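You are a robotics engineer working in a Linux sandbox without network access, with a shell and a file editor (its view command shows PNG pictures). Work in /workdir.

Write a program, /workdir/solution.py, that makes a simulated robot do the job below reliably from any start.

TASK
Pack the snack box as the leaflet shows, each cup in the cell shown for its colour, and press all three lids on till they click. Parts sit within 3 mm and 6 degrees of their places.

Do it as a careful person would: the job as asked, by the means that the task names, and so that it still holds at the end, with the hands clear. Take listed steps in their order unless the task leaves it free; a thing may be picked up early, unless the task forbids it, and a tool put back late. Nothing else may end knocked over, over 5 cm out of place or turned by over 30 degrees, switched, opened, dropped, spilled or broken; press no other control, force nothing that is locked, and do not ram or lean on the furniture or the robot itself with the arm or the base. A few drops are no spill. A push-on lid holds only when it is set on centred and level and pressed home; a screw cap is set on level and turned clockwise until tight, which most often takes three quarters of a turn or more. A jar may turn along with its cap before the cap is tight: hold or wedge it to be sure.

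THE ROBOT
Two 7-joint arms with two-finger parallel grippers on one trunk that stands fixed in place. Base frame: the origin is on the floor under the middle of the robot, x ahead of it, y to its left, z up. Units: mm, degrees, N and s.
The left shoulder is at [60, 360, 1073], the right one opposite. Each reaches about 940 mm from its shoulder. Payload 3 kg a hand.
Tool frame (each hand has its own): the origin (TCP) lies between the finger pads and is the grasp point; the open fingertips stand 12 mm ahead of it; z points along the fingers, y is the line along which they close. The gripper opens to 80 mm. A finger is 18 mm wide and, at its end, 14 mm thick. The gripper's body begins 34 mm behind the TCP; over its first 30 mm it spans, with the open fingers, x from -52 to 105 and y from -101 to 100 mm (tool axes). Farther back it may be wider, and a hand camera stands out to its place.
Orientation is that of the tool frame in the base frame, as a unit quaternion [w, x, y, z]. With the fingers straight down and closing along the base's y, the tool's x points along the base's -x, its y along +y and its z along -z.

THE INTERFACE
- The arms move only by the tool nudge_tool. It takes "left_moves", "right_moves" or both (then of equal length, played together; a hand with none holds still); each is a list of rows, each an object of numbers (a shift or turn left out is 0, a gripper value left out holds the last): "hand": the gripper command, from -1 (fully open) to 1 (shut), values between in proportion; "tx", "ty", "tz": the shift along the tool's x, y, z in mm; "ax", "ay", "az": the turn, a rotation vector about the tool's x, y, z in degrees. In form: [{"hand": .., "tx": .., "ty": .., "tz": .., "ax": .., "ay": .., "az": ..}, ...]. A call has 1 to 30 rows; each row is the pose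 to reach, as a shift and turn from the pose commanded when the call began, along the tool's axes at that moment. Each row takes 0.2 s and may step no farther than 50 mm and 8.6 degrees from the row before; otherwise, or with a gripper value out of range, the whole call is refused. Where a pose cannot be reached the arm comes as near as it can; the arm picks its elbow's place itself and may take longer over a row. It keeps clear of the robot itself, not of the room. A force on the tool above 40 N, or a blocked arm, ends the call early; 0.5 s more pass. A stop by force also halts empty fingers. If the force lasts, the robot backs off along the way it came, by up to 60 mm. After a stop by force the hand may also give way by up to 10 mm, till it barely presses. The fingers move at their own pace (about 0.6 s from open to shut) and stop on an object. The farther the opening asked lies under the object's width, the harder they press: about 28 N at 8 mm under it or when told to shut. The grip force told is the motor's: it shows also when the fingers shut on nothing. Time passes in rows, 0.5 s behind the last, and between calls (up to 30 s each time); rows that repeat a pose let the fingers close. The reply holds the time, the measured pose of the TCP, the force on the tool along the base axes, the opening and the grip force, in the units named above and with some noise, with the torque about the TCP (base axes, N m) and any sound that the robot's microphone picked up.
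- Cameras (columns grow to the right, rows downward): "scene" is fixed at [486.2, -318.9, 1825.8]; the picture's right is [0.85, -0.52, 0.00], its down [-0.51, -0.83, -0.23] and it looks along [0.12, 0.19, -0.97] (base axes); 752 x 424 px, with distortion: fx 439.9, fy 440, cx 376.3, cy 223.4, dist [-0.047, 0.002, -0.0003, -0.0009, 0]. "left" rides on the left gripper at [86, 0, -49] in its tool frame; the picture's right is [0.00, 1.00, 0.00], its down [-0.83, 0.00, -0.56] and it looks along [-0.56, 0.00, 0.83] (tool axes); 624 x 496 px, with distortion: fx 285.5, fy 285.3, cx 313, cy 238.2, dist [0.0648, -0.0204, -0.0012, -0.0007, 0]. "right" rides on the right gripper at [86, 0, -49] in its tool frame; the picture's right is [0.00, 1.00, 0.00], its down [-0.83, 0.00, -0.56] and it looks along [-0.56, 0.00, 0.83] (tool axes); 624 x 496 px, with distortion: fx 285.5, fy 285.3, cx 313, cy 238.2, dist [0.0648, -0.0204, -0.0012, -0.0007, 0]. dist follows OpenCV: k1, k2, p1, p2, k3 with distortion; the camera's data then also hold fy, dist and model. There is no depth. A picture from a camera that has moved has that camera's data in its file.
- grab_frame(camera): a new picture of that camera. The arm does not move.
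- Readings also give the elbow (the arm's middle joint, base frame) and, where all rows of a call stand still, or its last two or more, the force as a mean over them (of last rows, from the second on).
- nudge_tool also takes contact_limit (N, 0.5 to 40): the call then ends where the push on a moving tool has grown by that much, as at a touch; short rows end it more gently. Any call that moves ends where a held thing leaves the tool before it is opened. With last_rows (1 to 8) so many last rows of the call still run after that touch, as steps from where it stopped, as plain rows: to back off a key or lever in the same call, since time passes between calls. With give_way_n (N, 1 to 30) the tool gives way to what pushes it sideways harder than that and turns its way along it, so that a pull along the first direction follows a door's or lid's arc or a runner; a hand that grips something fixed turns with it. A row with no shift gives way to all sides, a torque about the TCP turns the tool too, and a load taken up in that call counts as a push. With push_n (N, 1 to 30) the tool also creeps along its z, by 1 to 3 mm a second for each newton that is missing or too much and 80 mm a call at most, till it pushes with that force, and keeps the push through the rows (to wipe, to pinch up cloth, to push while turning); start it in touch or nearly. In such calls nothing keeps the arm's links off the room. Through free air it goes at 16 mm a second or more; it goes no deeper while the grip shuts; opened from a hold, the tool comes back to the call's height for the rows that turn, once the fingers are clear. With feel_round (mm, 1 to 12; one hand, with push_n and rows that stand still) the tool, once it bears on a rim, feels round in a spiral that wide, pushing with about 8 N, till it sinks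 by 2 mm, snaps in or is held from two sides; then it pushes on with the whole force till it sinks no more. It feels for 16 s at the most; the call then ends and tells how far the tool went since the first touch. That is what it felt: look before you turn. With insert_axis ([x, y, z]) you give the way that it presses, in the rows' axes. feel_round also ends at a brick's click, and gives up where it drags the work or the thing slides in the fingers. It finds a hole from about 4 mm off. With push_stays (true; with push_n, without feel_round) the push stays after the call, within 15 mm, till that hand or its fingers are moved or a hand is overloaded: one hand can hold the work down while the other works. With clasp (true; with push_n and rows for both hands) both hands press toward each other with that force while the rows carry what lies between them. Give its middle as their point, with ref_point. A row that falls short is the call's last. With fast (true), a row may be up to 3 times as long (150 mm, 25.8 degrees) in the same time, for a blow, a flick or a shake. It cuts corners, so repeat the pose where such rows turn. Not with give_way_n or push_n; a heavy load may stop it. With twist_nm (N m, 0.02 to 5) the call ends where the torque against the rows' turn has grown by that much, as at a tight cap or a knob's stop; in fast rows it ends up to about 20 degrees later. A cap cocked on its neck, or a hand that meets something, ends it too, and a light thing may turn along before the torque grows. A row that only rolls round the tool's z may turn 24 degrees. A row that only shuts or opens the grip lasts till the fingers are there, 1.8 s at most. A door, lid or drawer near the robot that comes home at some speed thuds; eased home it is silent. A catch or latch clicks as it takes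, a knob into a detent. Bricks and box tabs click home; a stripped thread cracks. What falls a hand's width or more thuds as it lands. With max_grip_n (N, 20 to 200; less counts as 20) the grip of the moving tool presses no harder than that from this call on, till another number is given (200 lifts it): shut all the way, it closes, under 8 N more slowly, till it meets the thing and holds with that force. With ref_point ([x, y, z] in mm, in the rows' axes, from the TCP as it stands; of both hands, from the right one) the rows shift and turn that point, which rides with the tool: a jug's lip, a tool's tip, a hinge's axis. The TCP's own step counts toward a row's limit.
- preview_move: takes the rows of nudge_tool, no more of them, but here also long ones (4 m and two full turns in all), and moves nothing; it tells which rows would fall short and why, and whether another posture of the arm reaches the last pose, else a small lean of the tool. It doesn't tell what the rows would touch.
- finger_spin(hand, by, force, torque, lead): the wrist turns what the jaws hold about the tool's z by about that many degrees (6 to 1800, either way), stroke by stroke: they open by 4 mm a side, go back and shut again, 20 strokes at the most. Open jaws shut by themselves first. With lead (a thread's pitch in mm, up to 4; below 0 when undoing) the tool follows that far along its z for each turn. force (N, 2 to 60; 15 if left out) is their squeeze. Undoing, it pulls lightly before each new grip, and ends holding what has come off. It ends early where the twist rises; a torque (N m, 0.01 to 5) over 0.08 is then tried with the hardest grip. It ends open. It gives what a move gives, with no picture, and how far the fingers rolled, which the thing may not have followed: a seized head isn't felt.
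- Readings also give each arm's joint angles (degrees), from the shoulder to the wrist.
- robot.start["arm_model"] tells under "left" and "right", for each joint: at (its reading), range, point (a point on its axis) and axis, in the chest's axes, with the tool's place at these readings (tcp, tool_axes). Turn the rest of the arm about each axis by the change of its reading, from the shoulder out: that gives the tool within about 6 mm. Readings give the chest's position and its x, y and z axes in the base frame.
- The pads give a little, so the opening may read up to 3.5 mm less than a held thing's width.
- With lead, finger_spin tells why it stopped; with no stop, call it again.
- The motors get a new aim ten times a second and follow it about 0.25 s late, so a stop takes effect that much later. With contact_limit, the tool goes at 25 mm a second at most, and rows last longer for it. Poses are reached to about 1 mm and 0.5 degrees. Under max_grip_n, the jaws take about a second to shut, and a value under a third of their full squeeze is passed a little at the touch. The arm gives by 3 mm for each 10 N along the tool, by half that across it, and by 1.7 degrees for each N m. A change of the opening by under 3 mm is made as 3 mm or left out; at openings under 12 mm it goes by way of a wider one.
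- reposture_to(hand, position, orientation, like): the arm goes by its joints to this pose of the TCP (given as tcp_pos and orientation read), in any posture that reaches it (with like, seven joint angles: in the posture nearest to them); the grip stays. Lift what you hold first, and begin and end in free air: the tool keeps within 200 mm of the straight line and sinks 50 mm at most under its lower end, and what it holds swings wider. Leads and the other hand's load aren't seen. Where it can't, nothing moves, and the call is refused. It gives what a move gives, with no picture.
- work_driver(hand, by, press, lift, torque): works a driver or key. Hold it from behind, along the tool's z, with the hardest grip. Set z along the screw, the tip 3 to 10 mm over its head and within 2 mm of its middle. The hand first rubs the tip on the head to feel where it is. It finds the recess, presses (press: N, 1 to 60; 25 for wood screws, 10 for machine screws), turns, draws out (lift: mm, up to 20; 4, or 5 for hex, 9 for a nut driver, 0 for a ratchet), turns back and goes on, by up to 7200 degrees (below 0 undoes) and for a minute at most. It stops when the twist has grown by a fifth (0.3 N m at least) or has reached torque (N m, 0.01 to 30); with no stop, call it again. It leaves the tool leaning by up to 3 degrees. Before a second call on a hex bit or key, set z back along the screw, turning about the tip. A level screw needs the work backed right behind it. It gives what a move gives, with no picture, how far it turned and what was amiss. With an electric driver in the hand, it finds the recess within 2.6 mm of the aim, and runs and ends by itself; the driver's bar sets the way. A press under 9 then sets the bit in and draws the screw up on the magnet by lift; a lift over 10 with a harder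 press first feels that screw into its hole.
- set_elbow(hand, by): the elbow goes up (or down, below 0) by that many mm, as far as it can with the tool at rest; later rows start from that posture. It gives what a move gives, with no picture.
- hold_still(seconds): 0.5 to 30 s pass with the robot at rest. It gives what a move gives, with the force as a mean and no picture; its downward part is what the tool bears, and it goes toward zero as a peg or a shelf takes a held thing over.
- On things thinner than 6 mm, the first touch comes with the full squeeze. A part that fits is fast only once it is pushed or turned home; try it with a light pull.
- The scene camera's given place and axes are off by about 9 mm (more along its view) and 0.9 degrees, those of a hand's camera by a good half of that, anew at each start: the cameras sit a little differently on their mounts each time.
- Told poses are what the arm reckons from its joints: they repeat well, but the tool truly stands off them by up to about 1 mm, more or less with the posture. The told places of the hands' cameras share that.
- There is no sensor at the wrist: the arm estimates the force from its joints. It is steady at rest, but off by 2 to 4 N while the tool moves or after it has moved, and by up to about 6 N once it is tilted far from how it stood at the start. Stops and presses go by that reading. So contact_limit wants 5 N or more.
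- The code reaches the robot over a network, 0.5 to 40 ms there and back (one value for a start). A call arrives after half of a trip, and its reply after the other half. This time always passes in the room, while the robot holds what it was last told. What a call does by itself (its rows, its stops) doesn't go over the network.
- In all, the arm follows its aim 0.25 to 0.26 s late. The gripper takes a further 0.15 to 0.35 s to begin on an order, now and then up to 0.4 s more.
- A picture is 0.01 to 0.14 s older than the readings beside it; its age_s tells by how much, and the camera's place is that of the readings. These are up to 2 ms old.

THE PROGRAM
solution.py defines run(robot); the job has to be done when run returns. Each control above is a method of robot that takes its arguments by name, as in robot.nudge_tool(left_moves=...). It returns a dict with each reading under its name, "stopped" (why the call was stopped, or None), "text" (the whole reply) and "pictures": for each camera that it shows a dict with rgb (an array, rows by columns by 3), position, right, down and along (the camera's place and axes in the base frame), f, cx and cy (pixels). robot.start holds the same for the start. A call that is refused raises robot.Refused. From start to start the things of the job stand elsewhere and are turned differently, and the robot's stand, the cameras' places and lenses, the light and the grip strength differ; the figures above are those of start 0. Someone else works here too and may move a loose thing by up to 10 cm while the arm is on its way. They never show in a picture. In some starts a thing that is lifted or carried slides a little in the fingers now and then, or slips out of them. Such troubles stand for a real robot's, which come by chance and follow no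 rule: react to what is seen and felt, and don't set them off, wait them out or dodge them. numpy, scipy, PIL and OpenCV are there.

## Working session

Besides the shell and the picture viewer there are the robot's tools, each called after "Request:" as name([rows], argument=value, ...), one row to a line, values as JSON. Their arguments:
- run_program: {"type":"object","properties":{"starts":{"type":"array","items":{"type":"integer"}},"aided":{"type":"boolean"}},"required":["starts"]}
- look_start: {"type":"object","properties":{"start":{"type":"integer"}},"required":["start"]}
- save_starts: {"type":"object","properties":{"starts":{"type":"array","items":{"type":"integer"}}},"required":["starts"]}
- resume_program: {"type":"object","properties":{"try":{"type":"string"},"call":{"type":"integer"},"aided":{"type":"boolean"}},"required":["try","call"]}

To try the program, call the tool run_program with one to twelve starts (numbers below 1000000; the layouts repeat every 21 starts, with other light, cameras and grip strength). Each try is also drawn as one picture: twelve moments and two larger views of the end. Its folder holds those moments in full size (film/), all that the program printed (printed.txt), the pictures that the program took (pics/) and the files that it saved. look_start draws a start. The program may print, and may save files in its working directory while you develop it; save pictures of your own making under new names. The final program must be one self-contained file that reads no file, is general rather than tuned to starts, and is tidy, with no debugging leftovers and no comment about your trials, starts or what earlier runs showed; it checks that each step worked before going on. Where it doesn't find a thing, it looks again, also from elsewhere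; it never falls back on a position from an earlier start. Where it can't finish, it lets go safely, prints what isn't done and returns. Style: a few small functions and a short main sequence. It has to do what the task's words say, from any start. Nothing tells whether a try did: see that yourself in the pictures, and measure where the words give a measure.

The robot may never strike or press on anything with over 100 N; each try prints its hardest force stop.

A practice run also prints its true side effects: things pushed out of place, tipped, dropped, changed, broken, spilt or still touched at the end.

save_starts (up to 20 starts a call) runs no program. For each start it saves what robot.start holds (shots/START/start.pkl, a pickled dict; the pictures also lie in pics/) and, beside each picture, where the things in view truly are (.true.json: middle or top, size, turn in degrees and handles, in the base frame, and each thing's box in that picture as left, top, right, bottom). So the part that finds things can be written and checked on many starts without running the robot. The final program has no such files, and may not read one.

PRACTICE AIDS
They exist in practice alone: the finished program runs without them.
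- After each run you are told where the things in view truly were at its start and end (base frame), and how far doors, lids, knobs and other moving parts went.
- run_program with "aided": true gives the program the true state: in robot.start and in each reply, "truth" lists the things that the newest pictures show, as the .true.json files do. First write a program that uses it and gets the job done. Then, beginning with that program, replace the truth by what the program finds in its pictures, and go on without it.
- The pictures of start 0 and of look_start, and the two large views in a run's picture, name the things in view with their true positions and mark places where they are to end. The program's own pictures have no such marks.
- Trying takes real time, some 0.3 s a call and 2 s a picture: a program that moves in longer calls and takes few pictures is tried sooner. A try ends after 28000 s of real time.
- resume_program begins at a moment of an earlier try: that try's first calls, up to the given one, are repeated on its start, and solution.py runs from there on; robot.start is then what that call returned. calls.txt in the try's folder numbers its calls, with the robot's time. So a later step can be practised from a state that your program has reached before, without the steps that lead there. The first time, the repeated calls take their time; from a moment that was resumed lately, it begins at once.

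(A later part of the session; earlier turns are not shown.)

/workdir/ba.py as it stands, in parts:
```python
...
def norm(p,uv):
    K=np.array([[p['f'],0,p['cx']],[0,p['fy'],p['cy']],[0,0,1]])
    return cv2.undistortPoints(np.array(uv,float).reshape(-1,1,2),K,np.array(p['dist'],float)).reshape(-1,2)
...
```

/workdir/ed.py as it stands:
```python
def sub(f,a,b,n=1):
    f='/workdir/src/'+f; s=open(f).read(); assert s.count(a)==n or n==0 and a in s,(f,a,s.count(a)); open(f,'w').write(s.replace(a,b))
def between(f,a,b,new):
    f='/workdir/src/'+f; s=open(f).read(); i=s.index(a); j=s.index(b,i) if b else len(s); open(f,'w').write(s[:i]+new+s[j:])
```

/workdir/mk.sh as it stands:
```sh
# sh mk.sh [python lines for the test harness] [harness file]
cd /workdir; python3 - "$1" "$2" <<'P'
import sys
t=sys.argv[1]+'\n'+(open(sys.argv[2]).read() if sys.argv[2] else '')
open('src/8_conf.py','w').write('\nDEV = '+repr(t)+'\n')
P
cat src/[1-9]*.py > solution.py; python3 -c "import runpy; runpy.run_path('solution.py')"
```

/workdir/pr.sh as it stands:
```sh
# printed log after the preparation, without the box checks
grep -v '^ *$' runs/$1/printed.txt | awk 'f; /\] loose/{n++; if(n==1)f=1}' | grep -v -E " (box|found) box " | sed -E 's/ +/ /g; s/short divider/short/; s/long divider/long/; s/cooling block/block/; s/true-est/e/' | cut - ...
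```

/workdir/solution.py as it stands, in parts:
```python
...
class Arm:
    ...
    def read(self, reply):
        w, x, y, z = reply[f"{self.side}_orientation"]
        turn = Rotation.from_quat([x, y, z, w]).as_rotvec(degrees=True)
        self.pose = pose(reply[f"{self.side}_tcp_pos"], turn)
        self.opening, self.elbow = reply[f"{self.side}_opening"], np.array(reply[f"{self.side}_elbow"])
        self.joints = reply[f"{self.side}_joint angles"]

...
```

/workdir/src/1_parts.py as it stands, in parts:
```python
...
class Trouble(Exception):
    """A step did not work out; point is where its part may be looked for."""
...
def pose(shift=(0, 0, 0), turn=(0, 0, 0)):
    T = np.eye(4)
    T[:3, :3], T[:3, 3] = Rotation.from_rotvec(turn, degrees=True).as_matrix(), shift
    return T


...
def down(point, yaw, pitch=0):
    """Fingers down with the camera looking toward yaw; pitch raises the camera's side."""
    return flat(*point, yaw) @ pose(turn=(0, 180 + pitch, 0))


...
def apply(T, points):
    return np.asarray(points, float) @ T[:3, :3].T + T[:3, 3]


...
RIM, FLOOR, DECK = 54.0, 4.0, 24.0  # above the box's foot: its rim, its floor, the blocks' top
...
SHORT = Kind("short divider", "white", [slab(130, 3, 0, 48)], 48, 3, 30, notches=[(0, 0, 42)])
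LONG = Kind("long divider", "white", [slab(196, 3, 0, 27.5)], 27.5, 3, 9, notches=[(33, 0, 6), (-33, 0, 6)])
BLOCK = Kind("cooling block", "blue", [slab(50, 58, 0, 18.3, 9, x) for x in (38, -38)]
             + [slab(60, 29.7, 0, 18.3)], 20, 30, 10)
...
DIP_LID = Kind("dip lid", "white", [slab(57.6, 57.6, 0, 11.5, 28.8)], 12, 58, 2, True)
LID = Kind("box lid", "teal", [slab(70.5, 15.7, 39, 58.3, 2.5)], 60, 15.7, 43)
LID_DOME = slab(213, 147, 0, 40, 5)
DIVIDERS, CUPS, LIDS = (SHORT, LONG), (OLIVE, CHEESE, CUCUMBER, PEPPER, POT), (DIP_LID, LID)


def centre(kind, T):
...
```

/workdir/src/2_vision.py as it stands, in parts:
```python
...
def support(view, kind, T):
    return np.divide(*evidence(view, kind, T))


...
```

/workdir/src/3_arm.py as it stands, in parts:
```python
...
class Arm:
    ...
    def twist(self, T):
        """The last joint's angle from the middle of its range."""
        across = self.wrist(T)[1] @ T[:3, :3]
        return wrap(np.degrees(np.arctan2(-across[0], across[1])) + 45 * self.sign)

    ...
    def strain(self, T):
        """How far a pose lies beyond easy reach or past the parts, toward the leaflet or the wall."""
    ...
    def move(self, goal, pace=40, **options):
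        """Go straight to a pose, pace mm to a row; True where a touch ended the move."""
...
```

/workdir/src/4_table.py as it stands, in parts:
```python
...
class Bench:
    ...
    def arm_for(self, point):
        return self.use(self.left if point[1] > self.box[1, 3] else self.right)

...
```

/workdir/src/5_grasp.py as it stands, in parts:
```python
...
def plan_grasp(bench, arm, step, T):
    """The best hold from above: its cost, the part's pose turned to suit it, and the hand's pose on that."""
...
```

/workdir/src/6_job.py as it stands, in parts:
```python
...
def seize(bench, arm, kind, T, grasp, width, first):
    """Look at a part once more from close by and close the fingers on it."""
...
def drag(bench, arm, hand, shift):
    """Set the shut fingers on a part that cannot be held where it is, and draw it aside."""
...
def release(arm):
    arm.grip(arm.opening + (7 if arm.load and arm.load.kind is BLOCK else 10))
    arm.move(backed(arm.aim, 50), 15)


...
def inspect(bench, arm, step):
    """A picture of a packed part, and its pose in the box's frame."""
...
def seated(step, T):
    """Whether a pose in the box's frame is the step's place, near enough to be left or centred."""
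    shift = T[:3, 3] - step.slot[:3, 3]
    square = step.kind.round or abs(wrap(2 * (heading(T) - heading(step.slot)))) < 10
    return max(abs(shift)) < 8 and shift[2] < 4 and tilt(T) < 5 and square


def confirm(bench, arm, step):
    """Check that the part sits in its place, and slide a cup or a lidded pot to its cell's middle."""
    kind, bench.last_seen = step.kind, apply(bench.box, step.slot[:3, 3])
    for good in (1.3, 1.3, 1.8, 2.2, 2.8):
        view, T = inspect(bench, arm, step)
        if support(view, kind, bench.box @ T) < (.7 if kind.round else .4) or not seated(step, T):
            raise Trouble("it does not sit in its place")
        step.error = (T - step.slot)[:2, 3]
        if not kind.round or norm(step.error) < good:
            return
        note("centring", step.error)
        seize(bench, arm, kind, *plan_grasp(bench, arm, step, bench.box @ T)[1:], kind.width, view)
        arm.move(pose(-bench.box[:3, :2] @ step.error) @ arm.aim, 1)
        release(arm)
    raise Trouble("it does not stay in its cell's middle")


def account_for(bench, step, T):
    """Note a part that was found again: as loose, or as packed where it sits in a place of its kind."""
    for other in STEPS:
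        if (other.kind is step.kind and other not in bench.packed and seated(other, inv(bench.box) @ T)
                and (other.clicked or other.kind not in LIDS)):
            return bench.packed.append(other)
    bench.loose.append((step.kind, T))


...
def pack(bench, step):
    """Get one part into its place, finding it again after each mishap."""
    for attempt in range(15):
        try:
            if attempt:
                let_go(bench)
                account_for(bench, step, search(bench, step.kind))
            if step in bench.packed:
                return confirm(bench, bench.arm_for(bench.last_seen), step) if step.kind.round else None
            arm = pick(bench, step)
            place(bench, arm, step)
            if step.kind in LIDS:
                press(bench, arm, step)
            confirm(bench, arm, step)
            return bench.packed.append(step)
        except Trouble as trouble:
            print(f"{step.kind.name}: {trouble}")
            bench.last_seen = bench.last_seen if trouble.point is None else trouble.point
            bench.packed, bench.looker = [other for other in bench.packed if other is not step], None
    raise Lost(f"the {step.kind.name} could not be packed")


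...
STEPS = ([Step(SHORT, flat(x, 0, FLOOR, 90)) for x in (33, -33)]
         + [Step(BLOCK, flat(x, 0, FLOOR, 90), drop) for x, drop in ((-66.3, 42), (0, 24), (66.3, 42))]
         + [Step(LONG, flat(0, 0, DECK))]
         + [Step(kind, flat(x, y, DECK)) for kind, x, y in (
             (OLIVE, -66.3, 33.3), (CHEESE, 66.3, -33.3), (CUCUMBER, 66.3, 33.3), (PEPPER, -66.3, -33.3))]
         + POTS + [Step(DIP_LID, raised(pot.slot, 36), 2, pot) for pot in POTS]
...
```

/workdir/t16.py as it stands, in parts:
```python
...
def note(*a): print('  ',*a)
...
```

```bash
cd /workdir && cat > tmp/e.py <<'E'
from ed import *
between('6_job.py','def confirm(','def account_for','''def recentre(bench, arm, step, T, view):
    """Slide a part to its cell's middle: a round one between the fingers, a block under their tips."""
    shift = -bench.box[:3, :2] @ step.error
    if step.kind is BLOCK:
        hands = [bench.box @ down((*T[:2, 3], DECK + 12), yaw) for yaw in (0, 180)]
        drag(bench, arm, min(hands, key=lambda hand: arm.strain(hand) + abs(arm.twist(hand)) / 30), shift)
    else:
        seize(bench, arm, step.kind, *plan_grasp(bench, arm, step, bench.box @ T)[1:], step.kind.width, view)
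        arm.move(pose(shift) @ arm.aim, 1)
        release(arm)


def confirm(bench, arm, step):
    """Check that the part sits in its place, and centre it if it has play there."""
    kind, bench.last_seen = step.kind, apply(bench.box, step.slot[:3, 3])
    for good in (1.3, 1.3, 1.8, 2.2, 2.8):
        view, T = inspect(bench, arm, step)
        if support(view, kind, bench.box @ T) < (.7 if kind.round else .4) or not seated(step, T):
            raise Trouble("it does not sit in its place")
        step.error = (T - step.slot)[:2, 3]
        if kind in SNUG or norm(step.error) < good:
            return
        note("centring", step.error)
        recentre(bench, arm, step, T, view)
    raise Trouble("it does not stay in its cell's middle")


''')
sub('6_job.py','''return confirm(bench, bench.arm_for(bench.last_seen), step) if step.kind.round else None''','''return None if step.kind in SNUG else confirm(bench, bench.arm_for(bench.last_seen), step)''')
sub('1_parts.py','''(DIP_LID, LID)
''','''(DIP_LID, LID)
SNUG = (SHORT, LONG, LID)  # parts that have no play in their places
''')
E
python3 tmp/e.py
cat > off.txt <<'E'
# test harness: sets the blocks down off centre
STEPS[:] = STEPS[:5]
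_rng = np.random.default_rng(); _place = place
def place(bench, arm, step):
    keep = step.slot
    if step.kind is BLOCK: step.slot = pose((_rng.choice([-1, 1]), _rng.choice([-2, 2]), 0)) @ keep
    try: _place(bench, arm, step)
    finally: step.slot = keep
E
sh mk.sh "VERBOSE=False" off.txt
```

```text
(no output)
```

Request:
run_program(starts=[60,66,48,52], aided=true)

```text
start 60: the program ran to its end; ended at 376 s after 229 calls; force stops 0; side effects: none; picture: runs/027_start60/film.png
truly, at the start (base frame, mm): snack box middle [480.0, 4.0, 767.0], turned -143.0 degrees; cooling block middle [413.0, 393.0, 758.0], turned -26.0 degrees; cooling block middle [418.0, 280.0, 758.0], turned -82.0 degrees; cooling block middle [430.0, 193.0, 758.0], turned -82.0 degrees; short divider middle [415.0, -201.0, 772.0], turned 2.0 degrees; short divider middle [416.0, -241.0, 772.0], turned 2.0 degrees; long divider middle [454.0, -160.0, 762.0], turned 2.0 degrees; pepper cup middle [466.0, -385.0, 770.0], turned -88.0 degrees; cucumber cup middle [380.0, -304.0, 770.0], turned -88.0 degrees; cheese cup middle [569.0, -207.0, 770.0], turned -65.0 degrees; olive cup middle [356.0, -396.0, 770.0], turned -97.0 degrees; hummus pot middle [469.0, -310.0, 770.0], turned -152.0 degrees; hummus pot middle [550.0, -382.0, 770.0], turned -88.0 degrees; dip lid middle [662.0, -270.0, 754.0], turned -109.0 degrees; dip lid middle [662.0, -405.0, 752.0], turned -174.0 degrees; snack box lid middle [588.0, 304.0, 778.0], turned -82.0 degrees
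truly, at the end (base frame, mm): snack box middle [479.0, 2.0, 767.0], turned -143.0 degrees; cooling block middle [425.0, -37.0, 754.0], turned -143.0 degrees; cooling block middle [479.0, 1.0, 754.0], turned -142.0 degrees; cooling block middle [533.0, 43.0, 754.0], turned -143.0 degrees; short divider middle [452.0, -18.0, 768.0], turned 127.0 degrees; short divider middle [505.0, 23.0, 768.0], turned 128.0 degrees; long divider middle [454.0, -160.0, 762.0], turned 2.0 degrees; pepper cup middle [466.0, -385.0, 770.0], turned -88.0 degrees; cucumber cup middle [380.0, -304.0, 770.0], turned -88.0 degrees; cheese cup middle [569.0, -207.0, 770.0], turned -65.0 degrees; olive cup middle [356.0, -396.0, 770.0], turned -97.0 degrees; hummus pot middle [469.0, -310.0, 770.0], turned -152.0 degrees; hummus pot middle [550.0, -382.0, 770.0], turned -88.0 degrees; dip lid middle [662.0, -270.0, 754.0], turned -109.0 degrees; dip lid middle [662.0, -405.0, 752.0], turned -174.0 degrees; snack box lid middle [588.0, 304.0, 778.0], turned -82.0 degrees

start 66: the program ran to its end; ended at 327 s after 203 calls; force stops 0; side effects: none; picture: runs/027_start66/film.png
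truly, at the start (base frame, mm): snack box middle [604.0, 59.0, 767.0], turned -179.0 degrees; cooling block middle [453.0, 443.0, 758.0], turned -90.0 degrees; cooling block middle [453.0, 355.0, 758.0], turned -90.0 degrees; cooling block middle [391.0, 221.0, 757.0], turned -13.0 degrees; short divider middle [440.0, -168.0, 772.0], turned 4.0 degrees; short divider middle [443.0, -208.0, 772.0], turned 4.0 degrees; long divider middle [477.0, -125.0, 762.0], turned 4.0 degrees; pepper cup middle [498.0, -349.0, 770.0], turned -86.0 degrees; cucumber cup middle [409.0, -272.0, 770.0], turned -86.0 degrees; cheese cup middle [492.0, -267.0, 770.0], turned -86.0 degrees; olive cup middle [414.0, -355.0, 770.0], turned -86.0 degrees; hummus pot middle [564.0, -192.0, 770.0], turned -98.0 degrees; hummus pot middle [571.0, -295.0, 770.0], turned -130.0 degrees; dip lid middle [709.0, -257.0, 752.0], turned 169.0 degrees; dip lid middle [669.0, -338.0, 754.0], turned -86.0 degrees; snack box lid middle [625.0, 355.0, 778.0], turned -90.0 degrees
truly, at the end (base frame, mm): snack box middle [603.0, 57.0, 767.0], turned -178.0 degrees; cooling block middle [536.0, 54.0, 754.0], turned -178.0 degrees; cooling block middle [603.0, 56.0, 754.0], turned -178.0 degrees; cooling block middle [670.0, 58.0, 754.0], turned 2.0 degrees; short divider middle [570.0, 55.0, 768.0], turned 92.0 degrees; short divider middle [636.0, 58.0, 768.0], turned 92.0 degrees; long divider middle [477.0, -125.0, 762.0], turned 4.0 degrees; pepper cup middle [498.0, -349.0, 770.0], turned -86.0 degrees; cucumber cup middle [409.0, -272.0, 770.0], turned -86.0 degrees; cheese cup middle [492.0, -267.0, 770.0], turned -86.0 degrees; olive cup middle [414.0, -355.0, 770.0], turned -86.0 degrees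; hummus pot middle [564.0, -192.0, 770.0], turned -98.0 degrees; hummus pot middle [571.0, -295.0, 770.0], turned -130.0 degrees; dip lid middle [709.0, -257.0, 752.0], turned 169.0 degrees; dip lid middle [669.0, -338.0, 754.0], turned -86.0 degrees; snack box lid middle [625.0, 355.0, 778.0], turned -90.0 degrees

start 48: the program ran to its end; ended at 363 s after 221 calls; force stops 0; side effects: none; picture: runs/027_start48/film.png
truly, at the start (base frame, mm): snack box middle [805.0, -49.0, 767.0], turned 17.0 degrees; cooling block middle [645.0, 348.0, 758.0], turned 80.0 degrees; cooling block middle [653.0, 255.0, 758.0], turned -90.0 degrees; cooling block middle [665.0, 151.0, 758.0], turned -59.0 degrees; short divider middle [657.0, -247.0, 772.0], turned -1.0 degrees; short divider middle [656.0, -287.0, 772.0], turned -1.0 degrees; long divider middle [698.0, -207.0, 762.0], turned -1.0 degrees; pepper cup middle [699.0, -433.0, 770.0], turned -91.0 degrees; cucumber cup middle [596.0, -351.0, 770.0], turned 79.0 degrees; cheese cup middle [791.0, -269.0, 770.0], turned 143.0 degrees; olive cup middle [615.0, -431.0, 770.0], turned -91.0 degrees; hummus pot middle [785.0, -351.0, 770.0], turned -91.0 degrees; hummus pot middle [705.0, -354.0, 770.0], turned -115.0 degrees; dip lid middle [871.0, -414.0, 754.0], turned 101.0 degrees; dip lid middle [785.0, -428.0, 754.0], turned -169.0 degrees; snack box lid middle [825.0, 255.0, 778.0], turned -90.0 degrees
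truly, at the end (base frame, mm): snack box middle [665.0, 2.0, 767.0], turned 16.0 degrees; cooling block middle [601.0, -15.0, 754.0], turned 16.0 degrees; cooling block middle [665.0, 2.0, 754.0], turned -164.0 degrees; cooling block middle [728.0, 22.0, 754.0], turned 15.0 degrees; short divider middle [633.0, -8.0, 768.0], turned 106.0 degrees; short divider middle [696.0, 11.0, 768.0], turned 106.0 degrees; long divider middle [698.0, -208.0, 762.0], turned -1.0 degrees; pepper cup middle [699.0, -433.0, 770.0], turned -91.0 degrees; cucumber cup middle [596.0, -351.0, 770.0], turned 79.0 degrees; cheese cup middle [791.0, -269.0, 770.0], turned 143.0 degrees; olive cup middle [615.0, -431.0, 770.0], turned -91.0 degrees; hummus pot middle [785.0, -352.0, 770.0], turned -91.0 degrees; hummus pot middle [705.0, -354.0, 770.0], turned -115.0 degrees; dip lid middle [871.0, -414.0, 754.0], turned 101.0 degrees; dip lid middle [785.0, -428.0, 754.0], turned -169.0 degrees; snack box lid middle [825.0, 255.0, 778.0], turned -90.0 degrees

start 52: the program ran to its end; ended at 380 s after 232 calls; force stops 0; side effects: none; picture: runs/027_start52/film.png
truly, at the start (base frame, mm): snack box middle [674.0, 60.0, 767.0], turned -96.0 degrees; cooling block middle [569.0, 422.0, 758.0], turned -89.0 degrees; cooling block middle [570.0, 334.0, 758.0], turned -89.0 degrees; cooling block middle [571.0, 246.0, 758.0], turned -89.0 degrees; short divider middle [557.0, -165.0, 772.0], turned 2.0 degrees; short divider middle [558.0, -205.0, 772.0], turned 2.0 degrees; long divider middle [595.0, -123.0, 762.0], turned 2.0 degrees; pepper cup middle [592.0, -351.0, 770.0], turned 11.0 degrees; cucumber cup middle [523.0, -268.0, 770.0], turned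 -88.0 degrees; cheese cup middle [607.0, -265.0, 770.0], turned -88.0 degrees; olive cup middle [480.0, -351.0, 768.0], turned 57.0 degrees; hummus pot middle [702.0, -273.0, 770.0], turned -179.0 degrees; hummus pot middle [694.0, -345.0, 770.0], turned -88.0 degrees; dip lid middle [778.0, -259.0, 754.0], turned -88.0 degrees; dip lid middle [781.0, -342.0, 754.0], turned -88.0 degrees; snack box lid middle [742.0, 336.0, 778.0], turned -89.0 degrees
truly, at the end (base frame, mm): snack box middle [645.0, 34.0, 767.0], turned -95.0 degrees; cooling block middle [639.0, -32.0, 754.0], turned -95.0 degrees; cooling block middle [646.0, 35.0, 754.0], turned -95.0 degrees; cooling block middle [650.0, 100.0, 754.0], turned -95.0 degrees; short divider middle [642.0, 2.0, 768.0], turned -5.0 degrees; short divider middle [648.0, 67.0, 768.0], turned -5.0 degrees; long divider middle [595.0, -124.0, 762.0], turned 2.0 degrees; pepper cup middle [592.0, -351.0, 770.0], turned 11.0 degrees; cucumber cup middle [523.0, -268.0, 770.0], turned -88.0 degrees; cheese cup middle [607.0, -265.0, 770.0], turned -88.0 degrees; olive cup middle [480.0, -351.0, 768.0], turned 57.0 degrees; hummus pot middle [702.0, -273.0, 770.0], turned -179.0 degrees; hummus pot middle [694.0, -345.0, 770.0], turned -88.0 degrees; dip lid middle [778.0, -259.0, 754.0], turned -88.0 degrees; dip lid middle [781.0, -342.0, 754.0], turned -88.0 degrees; snack box lid middle [742.0, 336.0, 778.0], turned -89.0 degrees
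```

```bash
cd /workdir && for s in 60 66 48 52; do echo == $s; sh pr.sh 027_start$s 175 | grep -E "after block|centring|^block|TOUCH" | sed -n '3,$p' | sed -E 's/\{.*\} //; s/ stopped in.*//' | grep -v " right "| cut -c1-150; done
```

```text
== 60
 [139] left t234.8 [532.2, 45.1, 776.5] F [-0.7, 0.6, -0.5] open 0.0 20.7
[147] n25 after block (532.3,44.4,741.4) y-53.0 t0.8 sup [0.82] off [ 0.6 0.8 -2.6 0.4 -0.7 -0.3] | e [-0.2 0.6 2.6] y-143.0 t0
block: it is no longer where it was
[182] n36 after block (478.7,3.9,741.9) y-52.4 t0.6 sup [0.6] off [-1.9 1. -2.1 0.1 -0.6 0.2] | e [0.4 0. 2.1] y-142.0 t0
[182] centring [-1. -1.9]
 [185] left t307.5 [478.4, 3.9, 776.6] F [-0.6, -0.6, -0.1] open 0.0 21.1
[193] n38 after block (481.1,0.4,741.7) y-52.5 t0.7 sup [0.71] off [ 1.8 0.9 -2.3 0.5 -0.5 0. ] | e [0. 0.6 2.3] y-142.0 t0
[193] centring [-0.9 1.8]
 [196] left t325.7 [481.5, 0.3, 776.5] F [-0.9, 0.5, -1.3] open 0.0 21.2
[204] n40 after block (480.1,0.0,741.0) y-52.3 t1.6 sup [0.77] off [ 1.4 -0.2 -3. 0.9 -1.3 0.2] | e [-0.8 0.9 3. ] y-142.0 t0
[227] n45 after block (425.5,-37.7,740.4) y-52.8 t1.0 sup [0.65] off [-1.2 0.1 -3.6 0.2 -1. -0. ] | e [-0.4 0.6 3.6] y-143.0 t0
== 66
[178] n33 after block (536.0,54.3,742.2) y-87.9 t1.3 sup [0.9] off [ 1. -1. -1.8 0.7 1.1 0.5] | e [-0.9 -0.1 1.8] y-178.0 t0
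[178] centring [1. 1.]
 [181] left t293.3 [536.2, 54.3, 799.7] F [-2.4, 1.4, -1.5] open 0.0 22.8
[189] n35 after block (535.7,53.9,742.2) y-88.1 t1.2 sup [0.89] off [ 1.1 -1.1 -1.8 1. 0.6 0.3] | e [-0.5 0.3 1.8] y-178.0 t0
[189] centring [1.1 1.1]
 [192] left t312.2 [536.2, 54.0, 776.2] F [-0.2, 1.6, -2.1] open 0.0 20.5
[200] n37 after block (536.1,54.4,742.1) y-88.2 t0.9 sup [0.93] off [ 0.7 -0.5 -1.9 0.7 0.5 0.3] | e [ 0. -0.3 1.9] y-178.0 t0
== 48
[173] n32 after block (665.8,1.3,741.7) y-73.7 t0.8 sup [0.96] off [ 1.6 0.6 -2.3 0.3 -0.7 -0.1] | e [-0.7 -0.4 2.3] y-164.0 t0
[173] centring [-0.6 1.6]
 [177] left t295.3 [666.1, 2.2, 776.5] F [-2.1, 0.6, 0.3] open 0.0 24.5
[185] n34 after block (665.2,2.3,741.7) y-73.9 t1.4 sup [0.93] off [ 0.6 0.2 -2.3 1. -0.9 -0.2] | e [ 0. -0.4 2.3] y-164.0 t0
[208] n39 after block (600.0,-14.5,739.4) y-73.5 t2.2 sup [0.91] off [-1.2 -0.9 -4.6 0.8 -2.1 0.1] | e [0.2 0.2 4.6] y16.0 t0
[208] centring [ 0.9 -1.2]
 [211] left t349.7 [600.8, -14.9, 776.4] F [-0.1, -1.1, 0.3] open 0.0 23.4
[219] n41 after block (601.7,-15.4,741.1) y-73.6 t1.1 sup [0.95] off [-0.3 0.3 -2.9 0.2 -1.1 0.1] | e [-0.6 0.2 2.9] y16.0 t0
== 52
[164] centring [-0.2 -1.8]
 [169] left t278.1 [649.2, 100.9, 776.2] F [0.7, 0.5, 0.6] open 0.0 24.0
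[177] n33 after block (650.3,100.9,739.6) y-4.9 t1.9 sup [0.82] off [-0.1 0.1 -4.4 -0.1 -1.9 0.2] | e [-1. -0.9 4.4] y-95.0 t0
[198] n38 after block (646.3,35.0,741.5) y-5.1 t1.1 sup [0.55] off [ 1.2 -0. -2.5 -0.9 -0.6 -0. ] | e [-0.2 -0.2 2.5] y-95.0 t0
[219] n43 after block (641.0,-31.6,741.2) y-4.9 t1.1 sup [0.94] off [ 2.2 -1. -2.8 -1. -0.5 0.4] | e [ 0.1 -0.6 2.8] y-95.0 t0
[219] centring [1. 2.2]
 [222] left t365.7 [641.4, -30.9, 775.9] F [-0.9, -0.5, 0.1] open 0.0 23.9
[230] n45 after block (640.5,-30.9,739.2) y-4.6 t2.6 sup [0.75] off [ 1.2 -0.2 -4.8 -0.6 -2.6 0.6] | e [-1.1 -1.2 4.8] y-95.0 t0
```

```bash
cd /workdir && python3 fin.py && wc solution.py && awk 'length>120' solution.py | head && grep -n "note(\|desc\|off.txt\|open(" solution.py; python3 -c "import ast;ast.parse(open('solution.py').read())"; python3 -m pyflakes solution.py 2>/dev/null; cat fin.py; cat tol.py
```

```text
 1402  8810 65877 solution.py
import glob,re
s=''.join(open(f).read() for f in sorted(glob.glob('/workdir/src/[1-7]*.py')))
s=re.sub(r'(?m)^ +note\(.*\n','',s)
s=re.sub(r'\n+# ------','\n\n\n# ------',s)
assert 'note(' not in s and 'desc(' not in s
open('/workdir/solution.py','w').write(s)
# each line: start | box x y yaw | blocks | shorts | long | pepper | cucumber | cheese | olive | pots | dip lids | lid
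import sys,numpy as np
S=[[(-66.3,0),(0,0),(66.3,0)],[(33,0),(-33,0)],[(0,0)],[(-66.3,-33.3)],[(66.3,33.3)],[(66.3,-33.3)],[(-66.3,33.3)],[(0,33.3),(0,-33.3)],[(0,33.3),(0,-33.3)],[(0,0)]]
N='block short long pepper cucumber cheese olive pot dip lid'.split()
for line in sys.stdin:
    s,b,*g=line.split('|'); x,y,a=map(float,b.split()); best=None
    for flip in (0,180):
        c,sn=np.cos(np.radians(a+flip)),np.sin(np.radians(a+flip)); e=[]
        for n,slots,t in zip(N,S,g):
            for p in np.array(t.split(),float).reshape(-1,2)-(x,y):
                q=np.array([c*p[0]+sn*p[1],-sn*p[0]+c*p[1]]); e.append((round(float(min(np.linalg.norm(q-k) for k in slots)),1),n))
        if best is None or max(e)<max(best): best=e
    print(s,len(best),'parts, worst',sorted(best)[::-1][:2])
```

```bash
cd /workdir && sed -n 1,420p solution.py
```

```text
"""Pack the snack box in the leaflet's order, guided by the two hand cameras.

Poses are 4x4 matrices in mm. A part's origin is the middle of its foot, x its long side.
"""
from contextlib import suppress
from dataclasses import dataclass
from functools import cache
from itertools import product

import cv2
import numpy as np
from numpy.linalg import inv, norm
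from scipy.spatial.transform import Rotation


class Trouble(Exception):
    """A step did not work out; point is where its part may be looked for."""

    def __init__(self, text, point=None):
        super().__init__(text)
        self.point = point


class Lost(Exception):
    """The job cannot go on."""


# ---------------------------------------------------------------- geometry

def pose(shift=(0, 0, 0), turn=(0, 0, 0)):
    T = np.eye(4)
    T[:3, :3], T[:3, 3] = Rotation.from_rotvec(turn, degrees=True).as_matrix(), shift
    return T


def flat(x, y, z, yaw=0):
    return pose((x, y, z), (0, 0, yaw))


def down(point, yaw, pitch=0):
    """Fingers down with the camera looking toward yaw; pitch raises the camera's side."""
    return flat(*point, yaw) @ pose(turn=(0, 180 + pitch, 0))


def raised(T, by):
    return pose((0, 0, by)) @ T


def backed(T, by):
    return T @ pose((0, 0, -by))


def apply(T, points):
    return np.asarray(points, float) @ T[:3, :3].T + T[:3, 3]


def screw(T):
    """Shift and rotation vector of a pose."""
    return np.r_[T[:3, 3], Rotation.from_matrix(T[:3, :3]).as_rotvec(degrees=True)]


def gap(A, B):
    """How far two poses lie apart, a degree counting as a millimetre."""
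    return norm(screw(inv(A) @ B))


def heading(T):
    return np.degrees(np.arctan2(-T[0, 1], T[1, 1]))


def tilt(T):
    return np.degrees(np.arccos(np.clip(T[2, 2], -1, 1)))


def azimuth(vector):
    return np.degrees(np.arctan2(vector[1], vector[0]))


def wrap(angle, middle=0):
    return (angle - middle + 180) % 360 - 180 + middle


def unit(vector):
    return vector / norm(vector)


def slab(length, width, z0, z1, radius=0.0, x=0.0, y=0.0, taper=0.0):
    """Corners of a prism with rounded upright edges, its foot narrower by taper."""
    a = np.radians(np.add.outer([0, 90, 180, 270], np.linspace(0, 90, 2 + int(radius / 2.5))))
    hubs = np.array([[1, 1], [-1, 1], [-1, -1], [1, -1]]) * [length / 2 - radius, width / 2 - radius]
    rings = [(hubs[:, None] + [x, y] + r * np.dstack([np.cos(a), np.sin(a)])).reshape(-1, 2)
             for r in (radius - taper, radius)]
    return np.vstack([np.c_[ring, np.full(len(ring), z)] for ring, z in zip(rings, (z0, z1))])


# ---------------------------------------------------------------- the parts

TABLE, TRAY = 740.0, 8.0
RIM, FLOOR, DECK = 54.0, 4.0, 24.0  # above the box's foot: its rim, its floor, the blocks' top

WOOD = np.array([1.28, 1, .7])  # the table's red, green and blue in white light

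# hue, half the hue range, least saturation
COLOURS = {"teal": (174, 22, .3), "blue": (200, 27, .125), "red": (2, 13, .55),
           "orange": (23, 10, .6), "yellow": (45, 13, .58), "green": (98, 32, .28),
           "purple": (276, 40, .22), "wood": (31, 14, .24)}


@dataclass(frozen=True, eq=False)
class Kind:
    """A sort of part: pieces are its convex outlines, width is what the jaws close on, tips how high they end."""
    name: str
    colour: str
    pieces: list
    height: float
    width: float
    tips: float
    round: bool = False
    notches: tuple = ()

    @property
    def middle(self):
        return pose((0, 0, self.height / 2))

    @property
    def lying(self):
        return pose((0, 0, np.vstack(self.pieces)[:, 1].max()), (88, 0, 0)) @ inv(self.middle)

    @property
    def body(self):
        return self.pieces + [LID_DOME] * (self is LID)


def cup(name, colour):
    return Kind(name, colour, [slab(52, 52, 0, 43.6, 26, taper=3)], 44, 51, 33, True)


BOX = Kind("box", "teal", [slab(204, 138, 0, 53.2, 5), slab(213.8, 147.8, 40.2, 43.4)], 50, 3, 45.5)
SHORT = Kind("short divider", "white", [slab(130, 3, 0, 48)], 48, 3, 30, notches=[(0, 0, 42)])
LONG = Kind("long divider", "white", [slab(196, 3, 0, 27.5)], 27.5, 3, 9, notches=[(33, 0, 6), (-33, 0, 6)])
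BLOCK = Kind("cooling block", "blue", [slab(50, 58, 0, 18.3, 9, x) for x in (38, -38)]
             + [slab(60, 29.7, 0, 18.3)], 20, 30, 10)
OLIVE, CHEESE = cup("olive cup", "purple"), cup("cheese cup", "yellow")
CUCUMBER, PEPPER = cup("cucumber cup", "green"), cup("pepper cup", "red")
POT = cup("hummus pot", "orange")
DIP_LID = Kind("dip lid", "white", [slab(57.6, 57.6, 0, 11.5, 28.8)], 12, 58, 2, True)
LID = Kind("box lid", "teal", [slab(70.5, 15.7, 39, 58.3, 2.5)], 60, 15.7, 43)
LID_DOME = slab(213, 147, 0, 40, 5)
DIVIDERS, CUPS, LIDS = (SHORT, LONG), (OLIVE, CHEESE, CUCUMBER, PEPPER, POT), (DIP_LID, LID)
SNUG = (SHORT, LONG, LID)  # parts that have no play in their places


def centre(kind, T):
    return (T @ kind.middle)[:3, 3]


def fallen(kind, T):
    return tilt(T) > 40 if kind in CUPS else kind in DIVIDERS and abs(T[2, 1]) > .5


@cache
def hand_pieces(opening):
    """The fingers, the gripper's body and its camera as blocks in the tool frame."""
    fingers = [slab(wide, thick, z0, z1, y=side * (opening / 2 + out))
               for side in (1, -1)
               for wide, thick, z0, z1, out in ((18, 14, -7, 12, 7), (20, 14, -16, -7, 13),
                                                (21, 18, -36, -16, 17.5))]
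    return fingers + [slab(64, 202, -90, -35), slab(104, 50, -90, -48),
                      slab(45, 50, -80, -34, x=83)]


# ---------------------------------------------------------------- seeing

class View:
    """A hand camera picture, undistorted and white-balanced on the table, with the hand's pose for it."""

    def __init__(self, picture, arm):
        self.arm, self.hand = arm, arm.pose
        self.K = np.array([[picture["f"], 0, picture["cx"]],
                           [0, picture.get("fy", picture["f"]), picture["cy"]], [0, 0, 1]])
        size = picture["rgb"].shape[1::-1]
        u, v = cv2.initUndistortRectifyMap(self.K, np.array(picture.get("dist", [0] * 5), float),
                                           None, self.K, size, cv2.CV_32FC1)
        rgb = cv2.remap(picture["rgb"].astype(np.float32) / 255, u, v, cv2.INTER_LINEAR)
        self.rgb, self.masks = cv2.GaussianBlur(rgb, (0, 0), .7), {}
        if arm.balance is None:
            wood = np.median(self.rgb[self.mask("wood") > .5], axis=0)
            arm.balance = np.clip(np.nan_to_num(WOOD * wood[1] / wood, nan=1), .85, 1.15).astype(np.float32)
        self.rgb, self.masks = self.rgb * arm.balance, {}
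        self.open = ((u > 4) & (v > 4) & (u < size[0] - 5) & (v < size[1] - 5)).astype(np.float32)
        self.hide(hand_pieces(arm.opening)[:-2], self.hand, 8 if arm.calibrated else 40)

    def project(self, points, mount=None):
        camera = self.hand @ (self.arm.mount if mount is None else mount)
        rays = (points - camera[:3, 3]) @ camera[:3, :3] @ self.K.T
        return rays[..., :2] / np.maximum(rays[..., 2:], 1)

    def hide(self, pieces, T, margin=8):
        """Leave out what these pieces cover."""
        for piece in pieces:
            if apply(inv(self.hand @ self.arm.mount) @ T, piece)[:, 2].max() > 0:
                hull = cv2.convexHull(np.clip(self.project(apply(T, piece)), -9e3, 9e3).astype(np.int32))
                cv2.fillConvexPoly(self.open, hull, 0)
                cv2.polylines(self.open, [hull], True, 0, margin)

    def mask(self, colour):
        """How well each pixel matches a colour, from 0 to 1."""
        if colour not in self.masks:
            hue, sat, value = cv2.split(cv2.cvtColor(self.rgb, cv2.COLOR_RGB2HSV))
            if colour == "white":
                fits = np.clip((self.paleness(value) - .5) / .4, 0, 1) * np.clip(3.5 - 10 * sat, 0, 1)
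            else:
                middle, span, least = COLOURS[colour]
                fits = (np.clip(3 - 3 * abs(wrap(hue - middle)) / span, 0, 1)
                        * np.clip((sat - least) / .12 + .5, 0, 1))
            if colour == "blue":
                fits *= np.clip((self.paleness(value) - .2) / .25, 0, 1)
            self.masks[colour] = fits.astype(np.float32)
        return self.masks[colour]

    def paleness(self, value):
        """Each pixel's weakest channel against the brightness of the table."""
        wood = value[self.mask("wood") > .9]
        return self.rgb.min(2) / np.median(wood if wood.size > 2000 else value)

    def overhead(self, colour, grid):
        """The colour's mask at these points of the room, NaN where they are not in sight."""
        pixels = self.project(grid)
        return np.where(sample(self.open, pixels) > .99, sample(self.mask(colour), pixels), np.nan)


def sample(image, pixels):
    return cv2.remap(image, np.clip(pixels, -9, 9e3).astype(np.float32), None, cv2.INTER_LINEAR)


def border(view, pieces, T, mount):
    """Points round the pieces' picture, their normals, and a pixel's distance outside it."""
    points, normals, lines = [], [], []
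    for piece in pieces:
        pixels = np.clip(view.project(apply(T, piece), mount), -900, 1500)
        a = cv2.convexHull(pixels.astype(np.float32), returnPoints=False)[:, 0]
        b = np.roll(a, -1)
        length = norm(pixels[b] - pixels[a], axis=1) + 1e-9
        out = (pixels[b] - pixels[a])[:, ::-1] * [1, -1] / length[:, None]
        count = (length / 2.5 + .8).astype(int)
        side = np.repeat(range(len(a)), count)
        part = ((np.arange(len(side)) - (count.cumsum() - count)[side] + .5) / count[side])[:, None]
        points.append(piece[a[side]] * (1 - part) + piece[b[side]] * part)
        normals.append(out[side])
        lines.append((out, (out * pixels[a]).sum(1)))

    def beyond(pixels):
        return np.min([(pixels @ out.T - offset).max(1) for out, offset in lines], axis=0)

    points, normals = np.vstack(points), np.vstack(normals)
    outer = beyond(view.project(apply(T, points), mount)) > -.1
    return points[outer], normals[outer], beyond


def outline(view, kind, T, reach=0, mount=None):
    """Points where the part's colour may end: its silhouette and, as shaded sides lose their
    colour, the edge of its top. Sides too narrow to tell the two apart are left out."""
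    points, normals, beyond = border(view, kind.pieces, T, mount)
    outer = np.ones(len(points), bool)
    pixels = view.project(apply(T, points), mount)
    keep = points[:, 2] > 20  # the box's foot is lost in its shadow
    if kind is not BOX:
        rings = [piece.reshape(2, -1, 3)[int(T[2, 2] > -.7)] for piece in kind.pieces]
        top, top_normals, beyond_top = border(view, rings, T, mount)
        top_pixels = view.project(apply(T, top), mount)
        side = np.r_[beyond_top(pixels), -beyond(top_pixels)]
        points, normals = np.vstack([points, top]), np.vstack([normals, top_normals])
        pixels, outer = np.vstack([pixels, top_pixels]), np.r_[outer, np.zeros(len(top), bool)]
        keep = (side > reach + 2) | outer & ((side < .7) | (reach == 0))
    if len(pixels):
        keep = keep & (sample(view.open, pixels[None])[0] > .99)
    return points[keep], pixels[keep], normals[keep], outer[keep]


def edge_offsets(view, colour, pixels, normals, reach):
    """How far out along each normal the colour ends; NaN where no such edge is near."""
    steps = np.arange(-reach - 3, reach + 3.1, .5)
    line = pixels[:, None] + steps[:, None] * normals[:, None]
    rgb, inside = sample(view.rgb, line), sample(view.mask(colour), line)
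    own = (rgb * inside[..., None] ** 2).sum((0, 1)) + 1e-6
    own, ground = own / norm(own), rgb[:, 12:] / (norm(rgb[:, 12:], axis=2, keepdims=True) + 1e-6)
    apart = own - (.6 if colour == "white" else .97) * (ground @ own)[..., None] * ground
    change = ((rgb[:, 4:-8] - rgb[:, 8:-4]) * apart).sum(2).clip(0)
    ends = np.maximum(inside[:, :-12], inside[:, 3:-9]) - np.minimum(inside[:, 12:], inside[:, 9:-3])
    ends *= sample(view.open, line)[:, 6:-6]
    steps, rows = steps[6:-6], np.arange(len(pixels))
    best = np.argmax(change * ends * np.exp(-.5 * (steps / reach) ** 2), axis=1).clip(1, len(steps) - 2)
    before, peak, after = (change[rows, best + k] for k in (-1, 0, 1))
    finer = np.clip((before - after) / np.minimum(2 * (before - 2 * peak + after), -1e-6), -1, 1)
    return np.where((ends[rows, best] > .25) & (peak > .004), steps[best] + finer / 2, np.nan)


def match(view, kind, T, reach, mount=None):
    """Outline points, their normals and the edge pixels found for them."""
    points, pixels, normals, _ = outline(view, kind, T, reach, mount)
    if not len(points):
        return points, normals, pixels
    offsets = edge_offsets(view, kind.colour, pixels, normals, reach)
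    found = np.isfinite(offsets)
    return points[found], normals[found], (pixels + offsets[:, None] * normals)[found]


def evidence(view, kind, T):
    """How many outline points the picture bears out, and how many it should."""
    _, pixels, normals, outer = outline(view, kind, T)
    if outer.sum() < 20:
        return 0, 1
    return min(outer.sum(), np.sum(abs(edge_offsets(view, kind.colour, pixels, normals, 3)) < 2)), outer.sum()


def support(view, kind, T):
    return np.divide(*evidence(view, kind, T))


def align(kind, views, model, spread, reaches):
    """Parameters that put the outline on the edges; model maps them to (pose, camera mount)."""
    x, spread = np.zeros(len(spread)), np.array(spread, float) + 1e-4
    for reach in reaches:
        T, mount = model(x)
        matches = [match(view, kind, T, reach, mount) for view in views]

        def misfit(x):
            T, mount = model(x)
            return np.concatenate([((view.project(apply(T, points), mount) - edges) * normals).sum(1)
                                   for view, (points, normals, edges) in zip(views, matches)])

        r = misfit(x)
        J = np.array([(misfit(x + step) - r) * 100 for step in np.eye(len(x)) / 100]).T
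        move = np.zeros(len(x))
        for scale in (reach, reach / 2, reach / 3, reach / 3):
            weighted = J.T * .4 / (1 + ((r + J @ move) / scale) ** 2)
            move = -np.linalg.solve(weighted @ J + np.diag(spread ** -2), weighted @ r + x / spread ** 2)
        x = x + move
    return model(x)


def fit(kind, T, views, spread, reaches=(8, 5, 3, 2), about=None):
    """Refine a part's pose; spread is its freedom in shift and turn, in the frame about."""
    about = T if about is None else about
    rest = inv(about) @ T
    return align(kind, views, lambda x: (about @ pose(x[:3], x[3:]) @ rest, None), spread, reaches)[0]


def levelled(kind, T):
    """The pose without such leans as are too slight to be told from none."""
    turn = np.degrees(np.cross(np.eye(3)[abs(T[2, :3]).argmax()], T[2, :3])) * np.sign(max(T[2, :3], key=abs))
    slight = 8 if T[2, 2] < -.9 else 2 if fallen(kind, T) else (10, 3, 3) if kind in DIVIDERS else 4
    return T @ kind.middle @ pose(turn=np.where(abs(turn) < slight, turn, 0)) @ inv(kind.middle)


def slid_along(kind, T, views):
    """Move a divider's pose along its length to where it covers the most white."""
    half, shifts = kind.pieces[0][:, 0].max(), np.arange(-64, 65)
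    x, z = np.meshgrid(np.arange(-half - 64, half + 65), np.linspace(.8, 1, 5) * kind.height)
    white = np.nansum([view.overhead("white", apply(T, np.dstack([x, 0 * x, z]))) - .15 for view in views], (0, 1))
    score = np.convolve(white, np.ones(int(2 * half) + 1), "valid") - .15 * len(views) * abs(shifts)
    return T @ pose((shifts[score.argmax()], 0, 0))


def settle(kind, T, views, lean=10):
    """Refine the pose of a loose part; lean is how far the tilt of a tilted one may be off."""
    if kind is BOX:
        return fit(kind, T, views, (20, 20, .3 if views[0].arm.calibrated else 15, 0, 0, 10), (16, 16, 8, 5, 3, 2))
    if tilt(T) < 4:
        lean = 1 if kind in DIVIDERS or kind is LID else 10
    spread = (10, 10, lean / 2, lean, lean, 0 if kind.round else 8)
    T = fit(kind, T, views, spread, (10, 8, 5, 3, 2), T @ kind.middle if kind.round else pose(centre(kind, T)))
    if kind in DIVIDERS and not fallen(kind, T):
        T = slid_along(kind, T, views)
        T = fit(kind, T, views, spread, (5, 3, 2), pose(centre(kind, T)))
    spread = (5, 5, lean / 4, 0, 0, 0 if kind.round else 3)
    return fit(kind, levelled(kind, T), views, spread, (5, 3, 2), pose(centre(kind, T)))


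def stencil(kind, T, cell):
    """Weights that respond to the border of a part seen from above."""
    pieces = [apply(T, piece)[:, :2] for piece in kind.pieces]
    half = int((norm(np.vstack(pieces), axis=1).max() + 7) / cell)
    top = np.zeros((2 * half + 1,) * 2, np.uint8)
    for piece in pieces:
        cv2.fillConvexPoly(top, cv2.convexHull(((piece / cell + half) * 16).astype(np.int32)), 1, shift=4)
    band = cv2.getStructuringElement(cv2.MORPH_ELLIPSE, (7, 7))
    inner, outer = top - cv2.erode(top, band), cv2.dilate(top, band) - top
    return (inner / inner.sum() - outer / outer.sum()).astype(np.float32)


def table_grid(middle, radius, cell, z):
    x, y = np.meshgrid(*(np.arange(m - radius, m + radius, cell) for m in middle[:2]))
    return np.dstack([x, y, np.full(x.shape, z)])


def candidates(kind, views, middle, radius, rest):
    """Rough poses at which the pictures suggest a part that rests like that."""
    cell, standing = 3 if kind is BOX else 1.5, tilt(rest) < 45
    grid = table_grid(middle, radius, cell, apply(rest, (0, 0, kind.height))[2])
    seen = np.array([view.overhead(kind.colour, grid) for view in views])
    top = (np.nansum(seen, 0) / np.isfinite(seen).sum(0).clip(1)).astype(np.float32)
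    yaws = [0] if kind.round and standing else np.arange(-90, 90, 2 if kind.width < 5 and standing else 6)
    scores = np.array([cv2.filter2D(top, -1, stencil(kind, flat(0, 0, 0, yaw) @ rest, cell)) for yaw in yaws])
    score = scores.max(0)
    for _ in range(8):
        at = np.unravel_index(score.argmax(), score.shape)
        if score[at] < .15:
            break
        yield flat(*grid[at][:2], 0, yaws[scores[:, at[0], at[1]].argmax()]) @ rest
        score[norm(grid - grid[at], axis=2) < 25] = 0


def belief(kind, T, views):
    shares = [support(view, kind, T) for view in views if in_sight(view, kind, T)] or [0]
    return np.mean(shares) / 2 + max(shares) / 2


def detect(kind, views, middle, radius, foot):
    """Poses at which the pictures show a part standing at about that height, each with its belief."""
```

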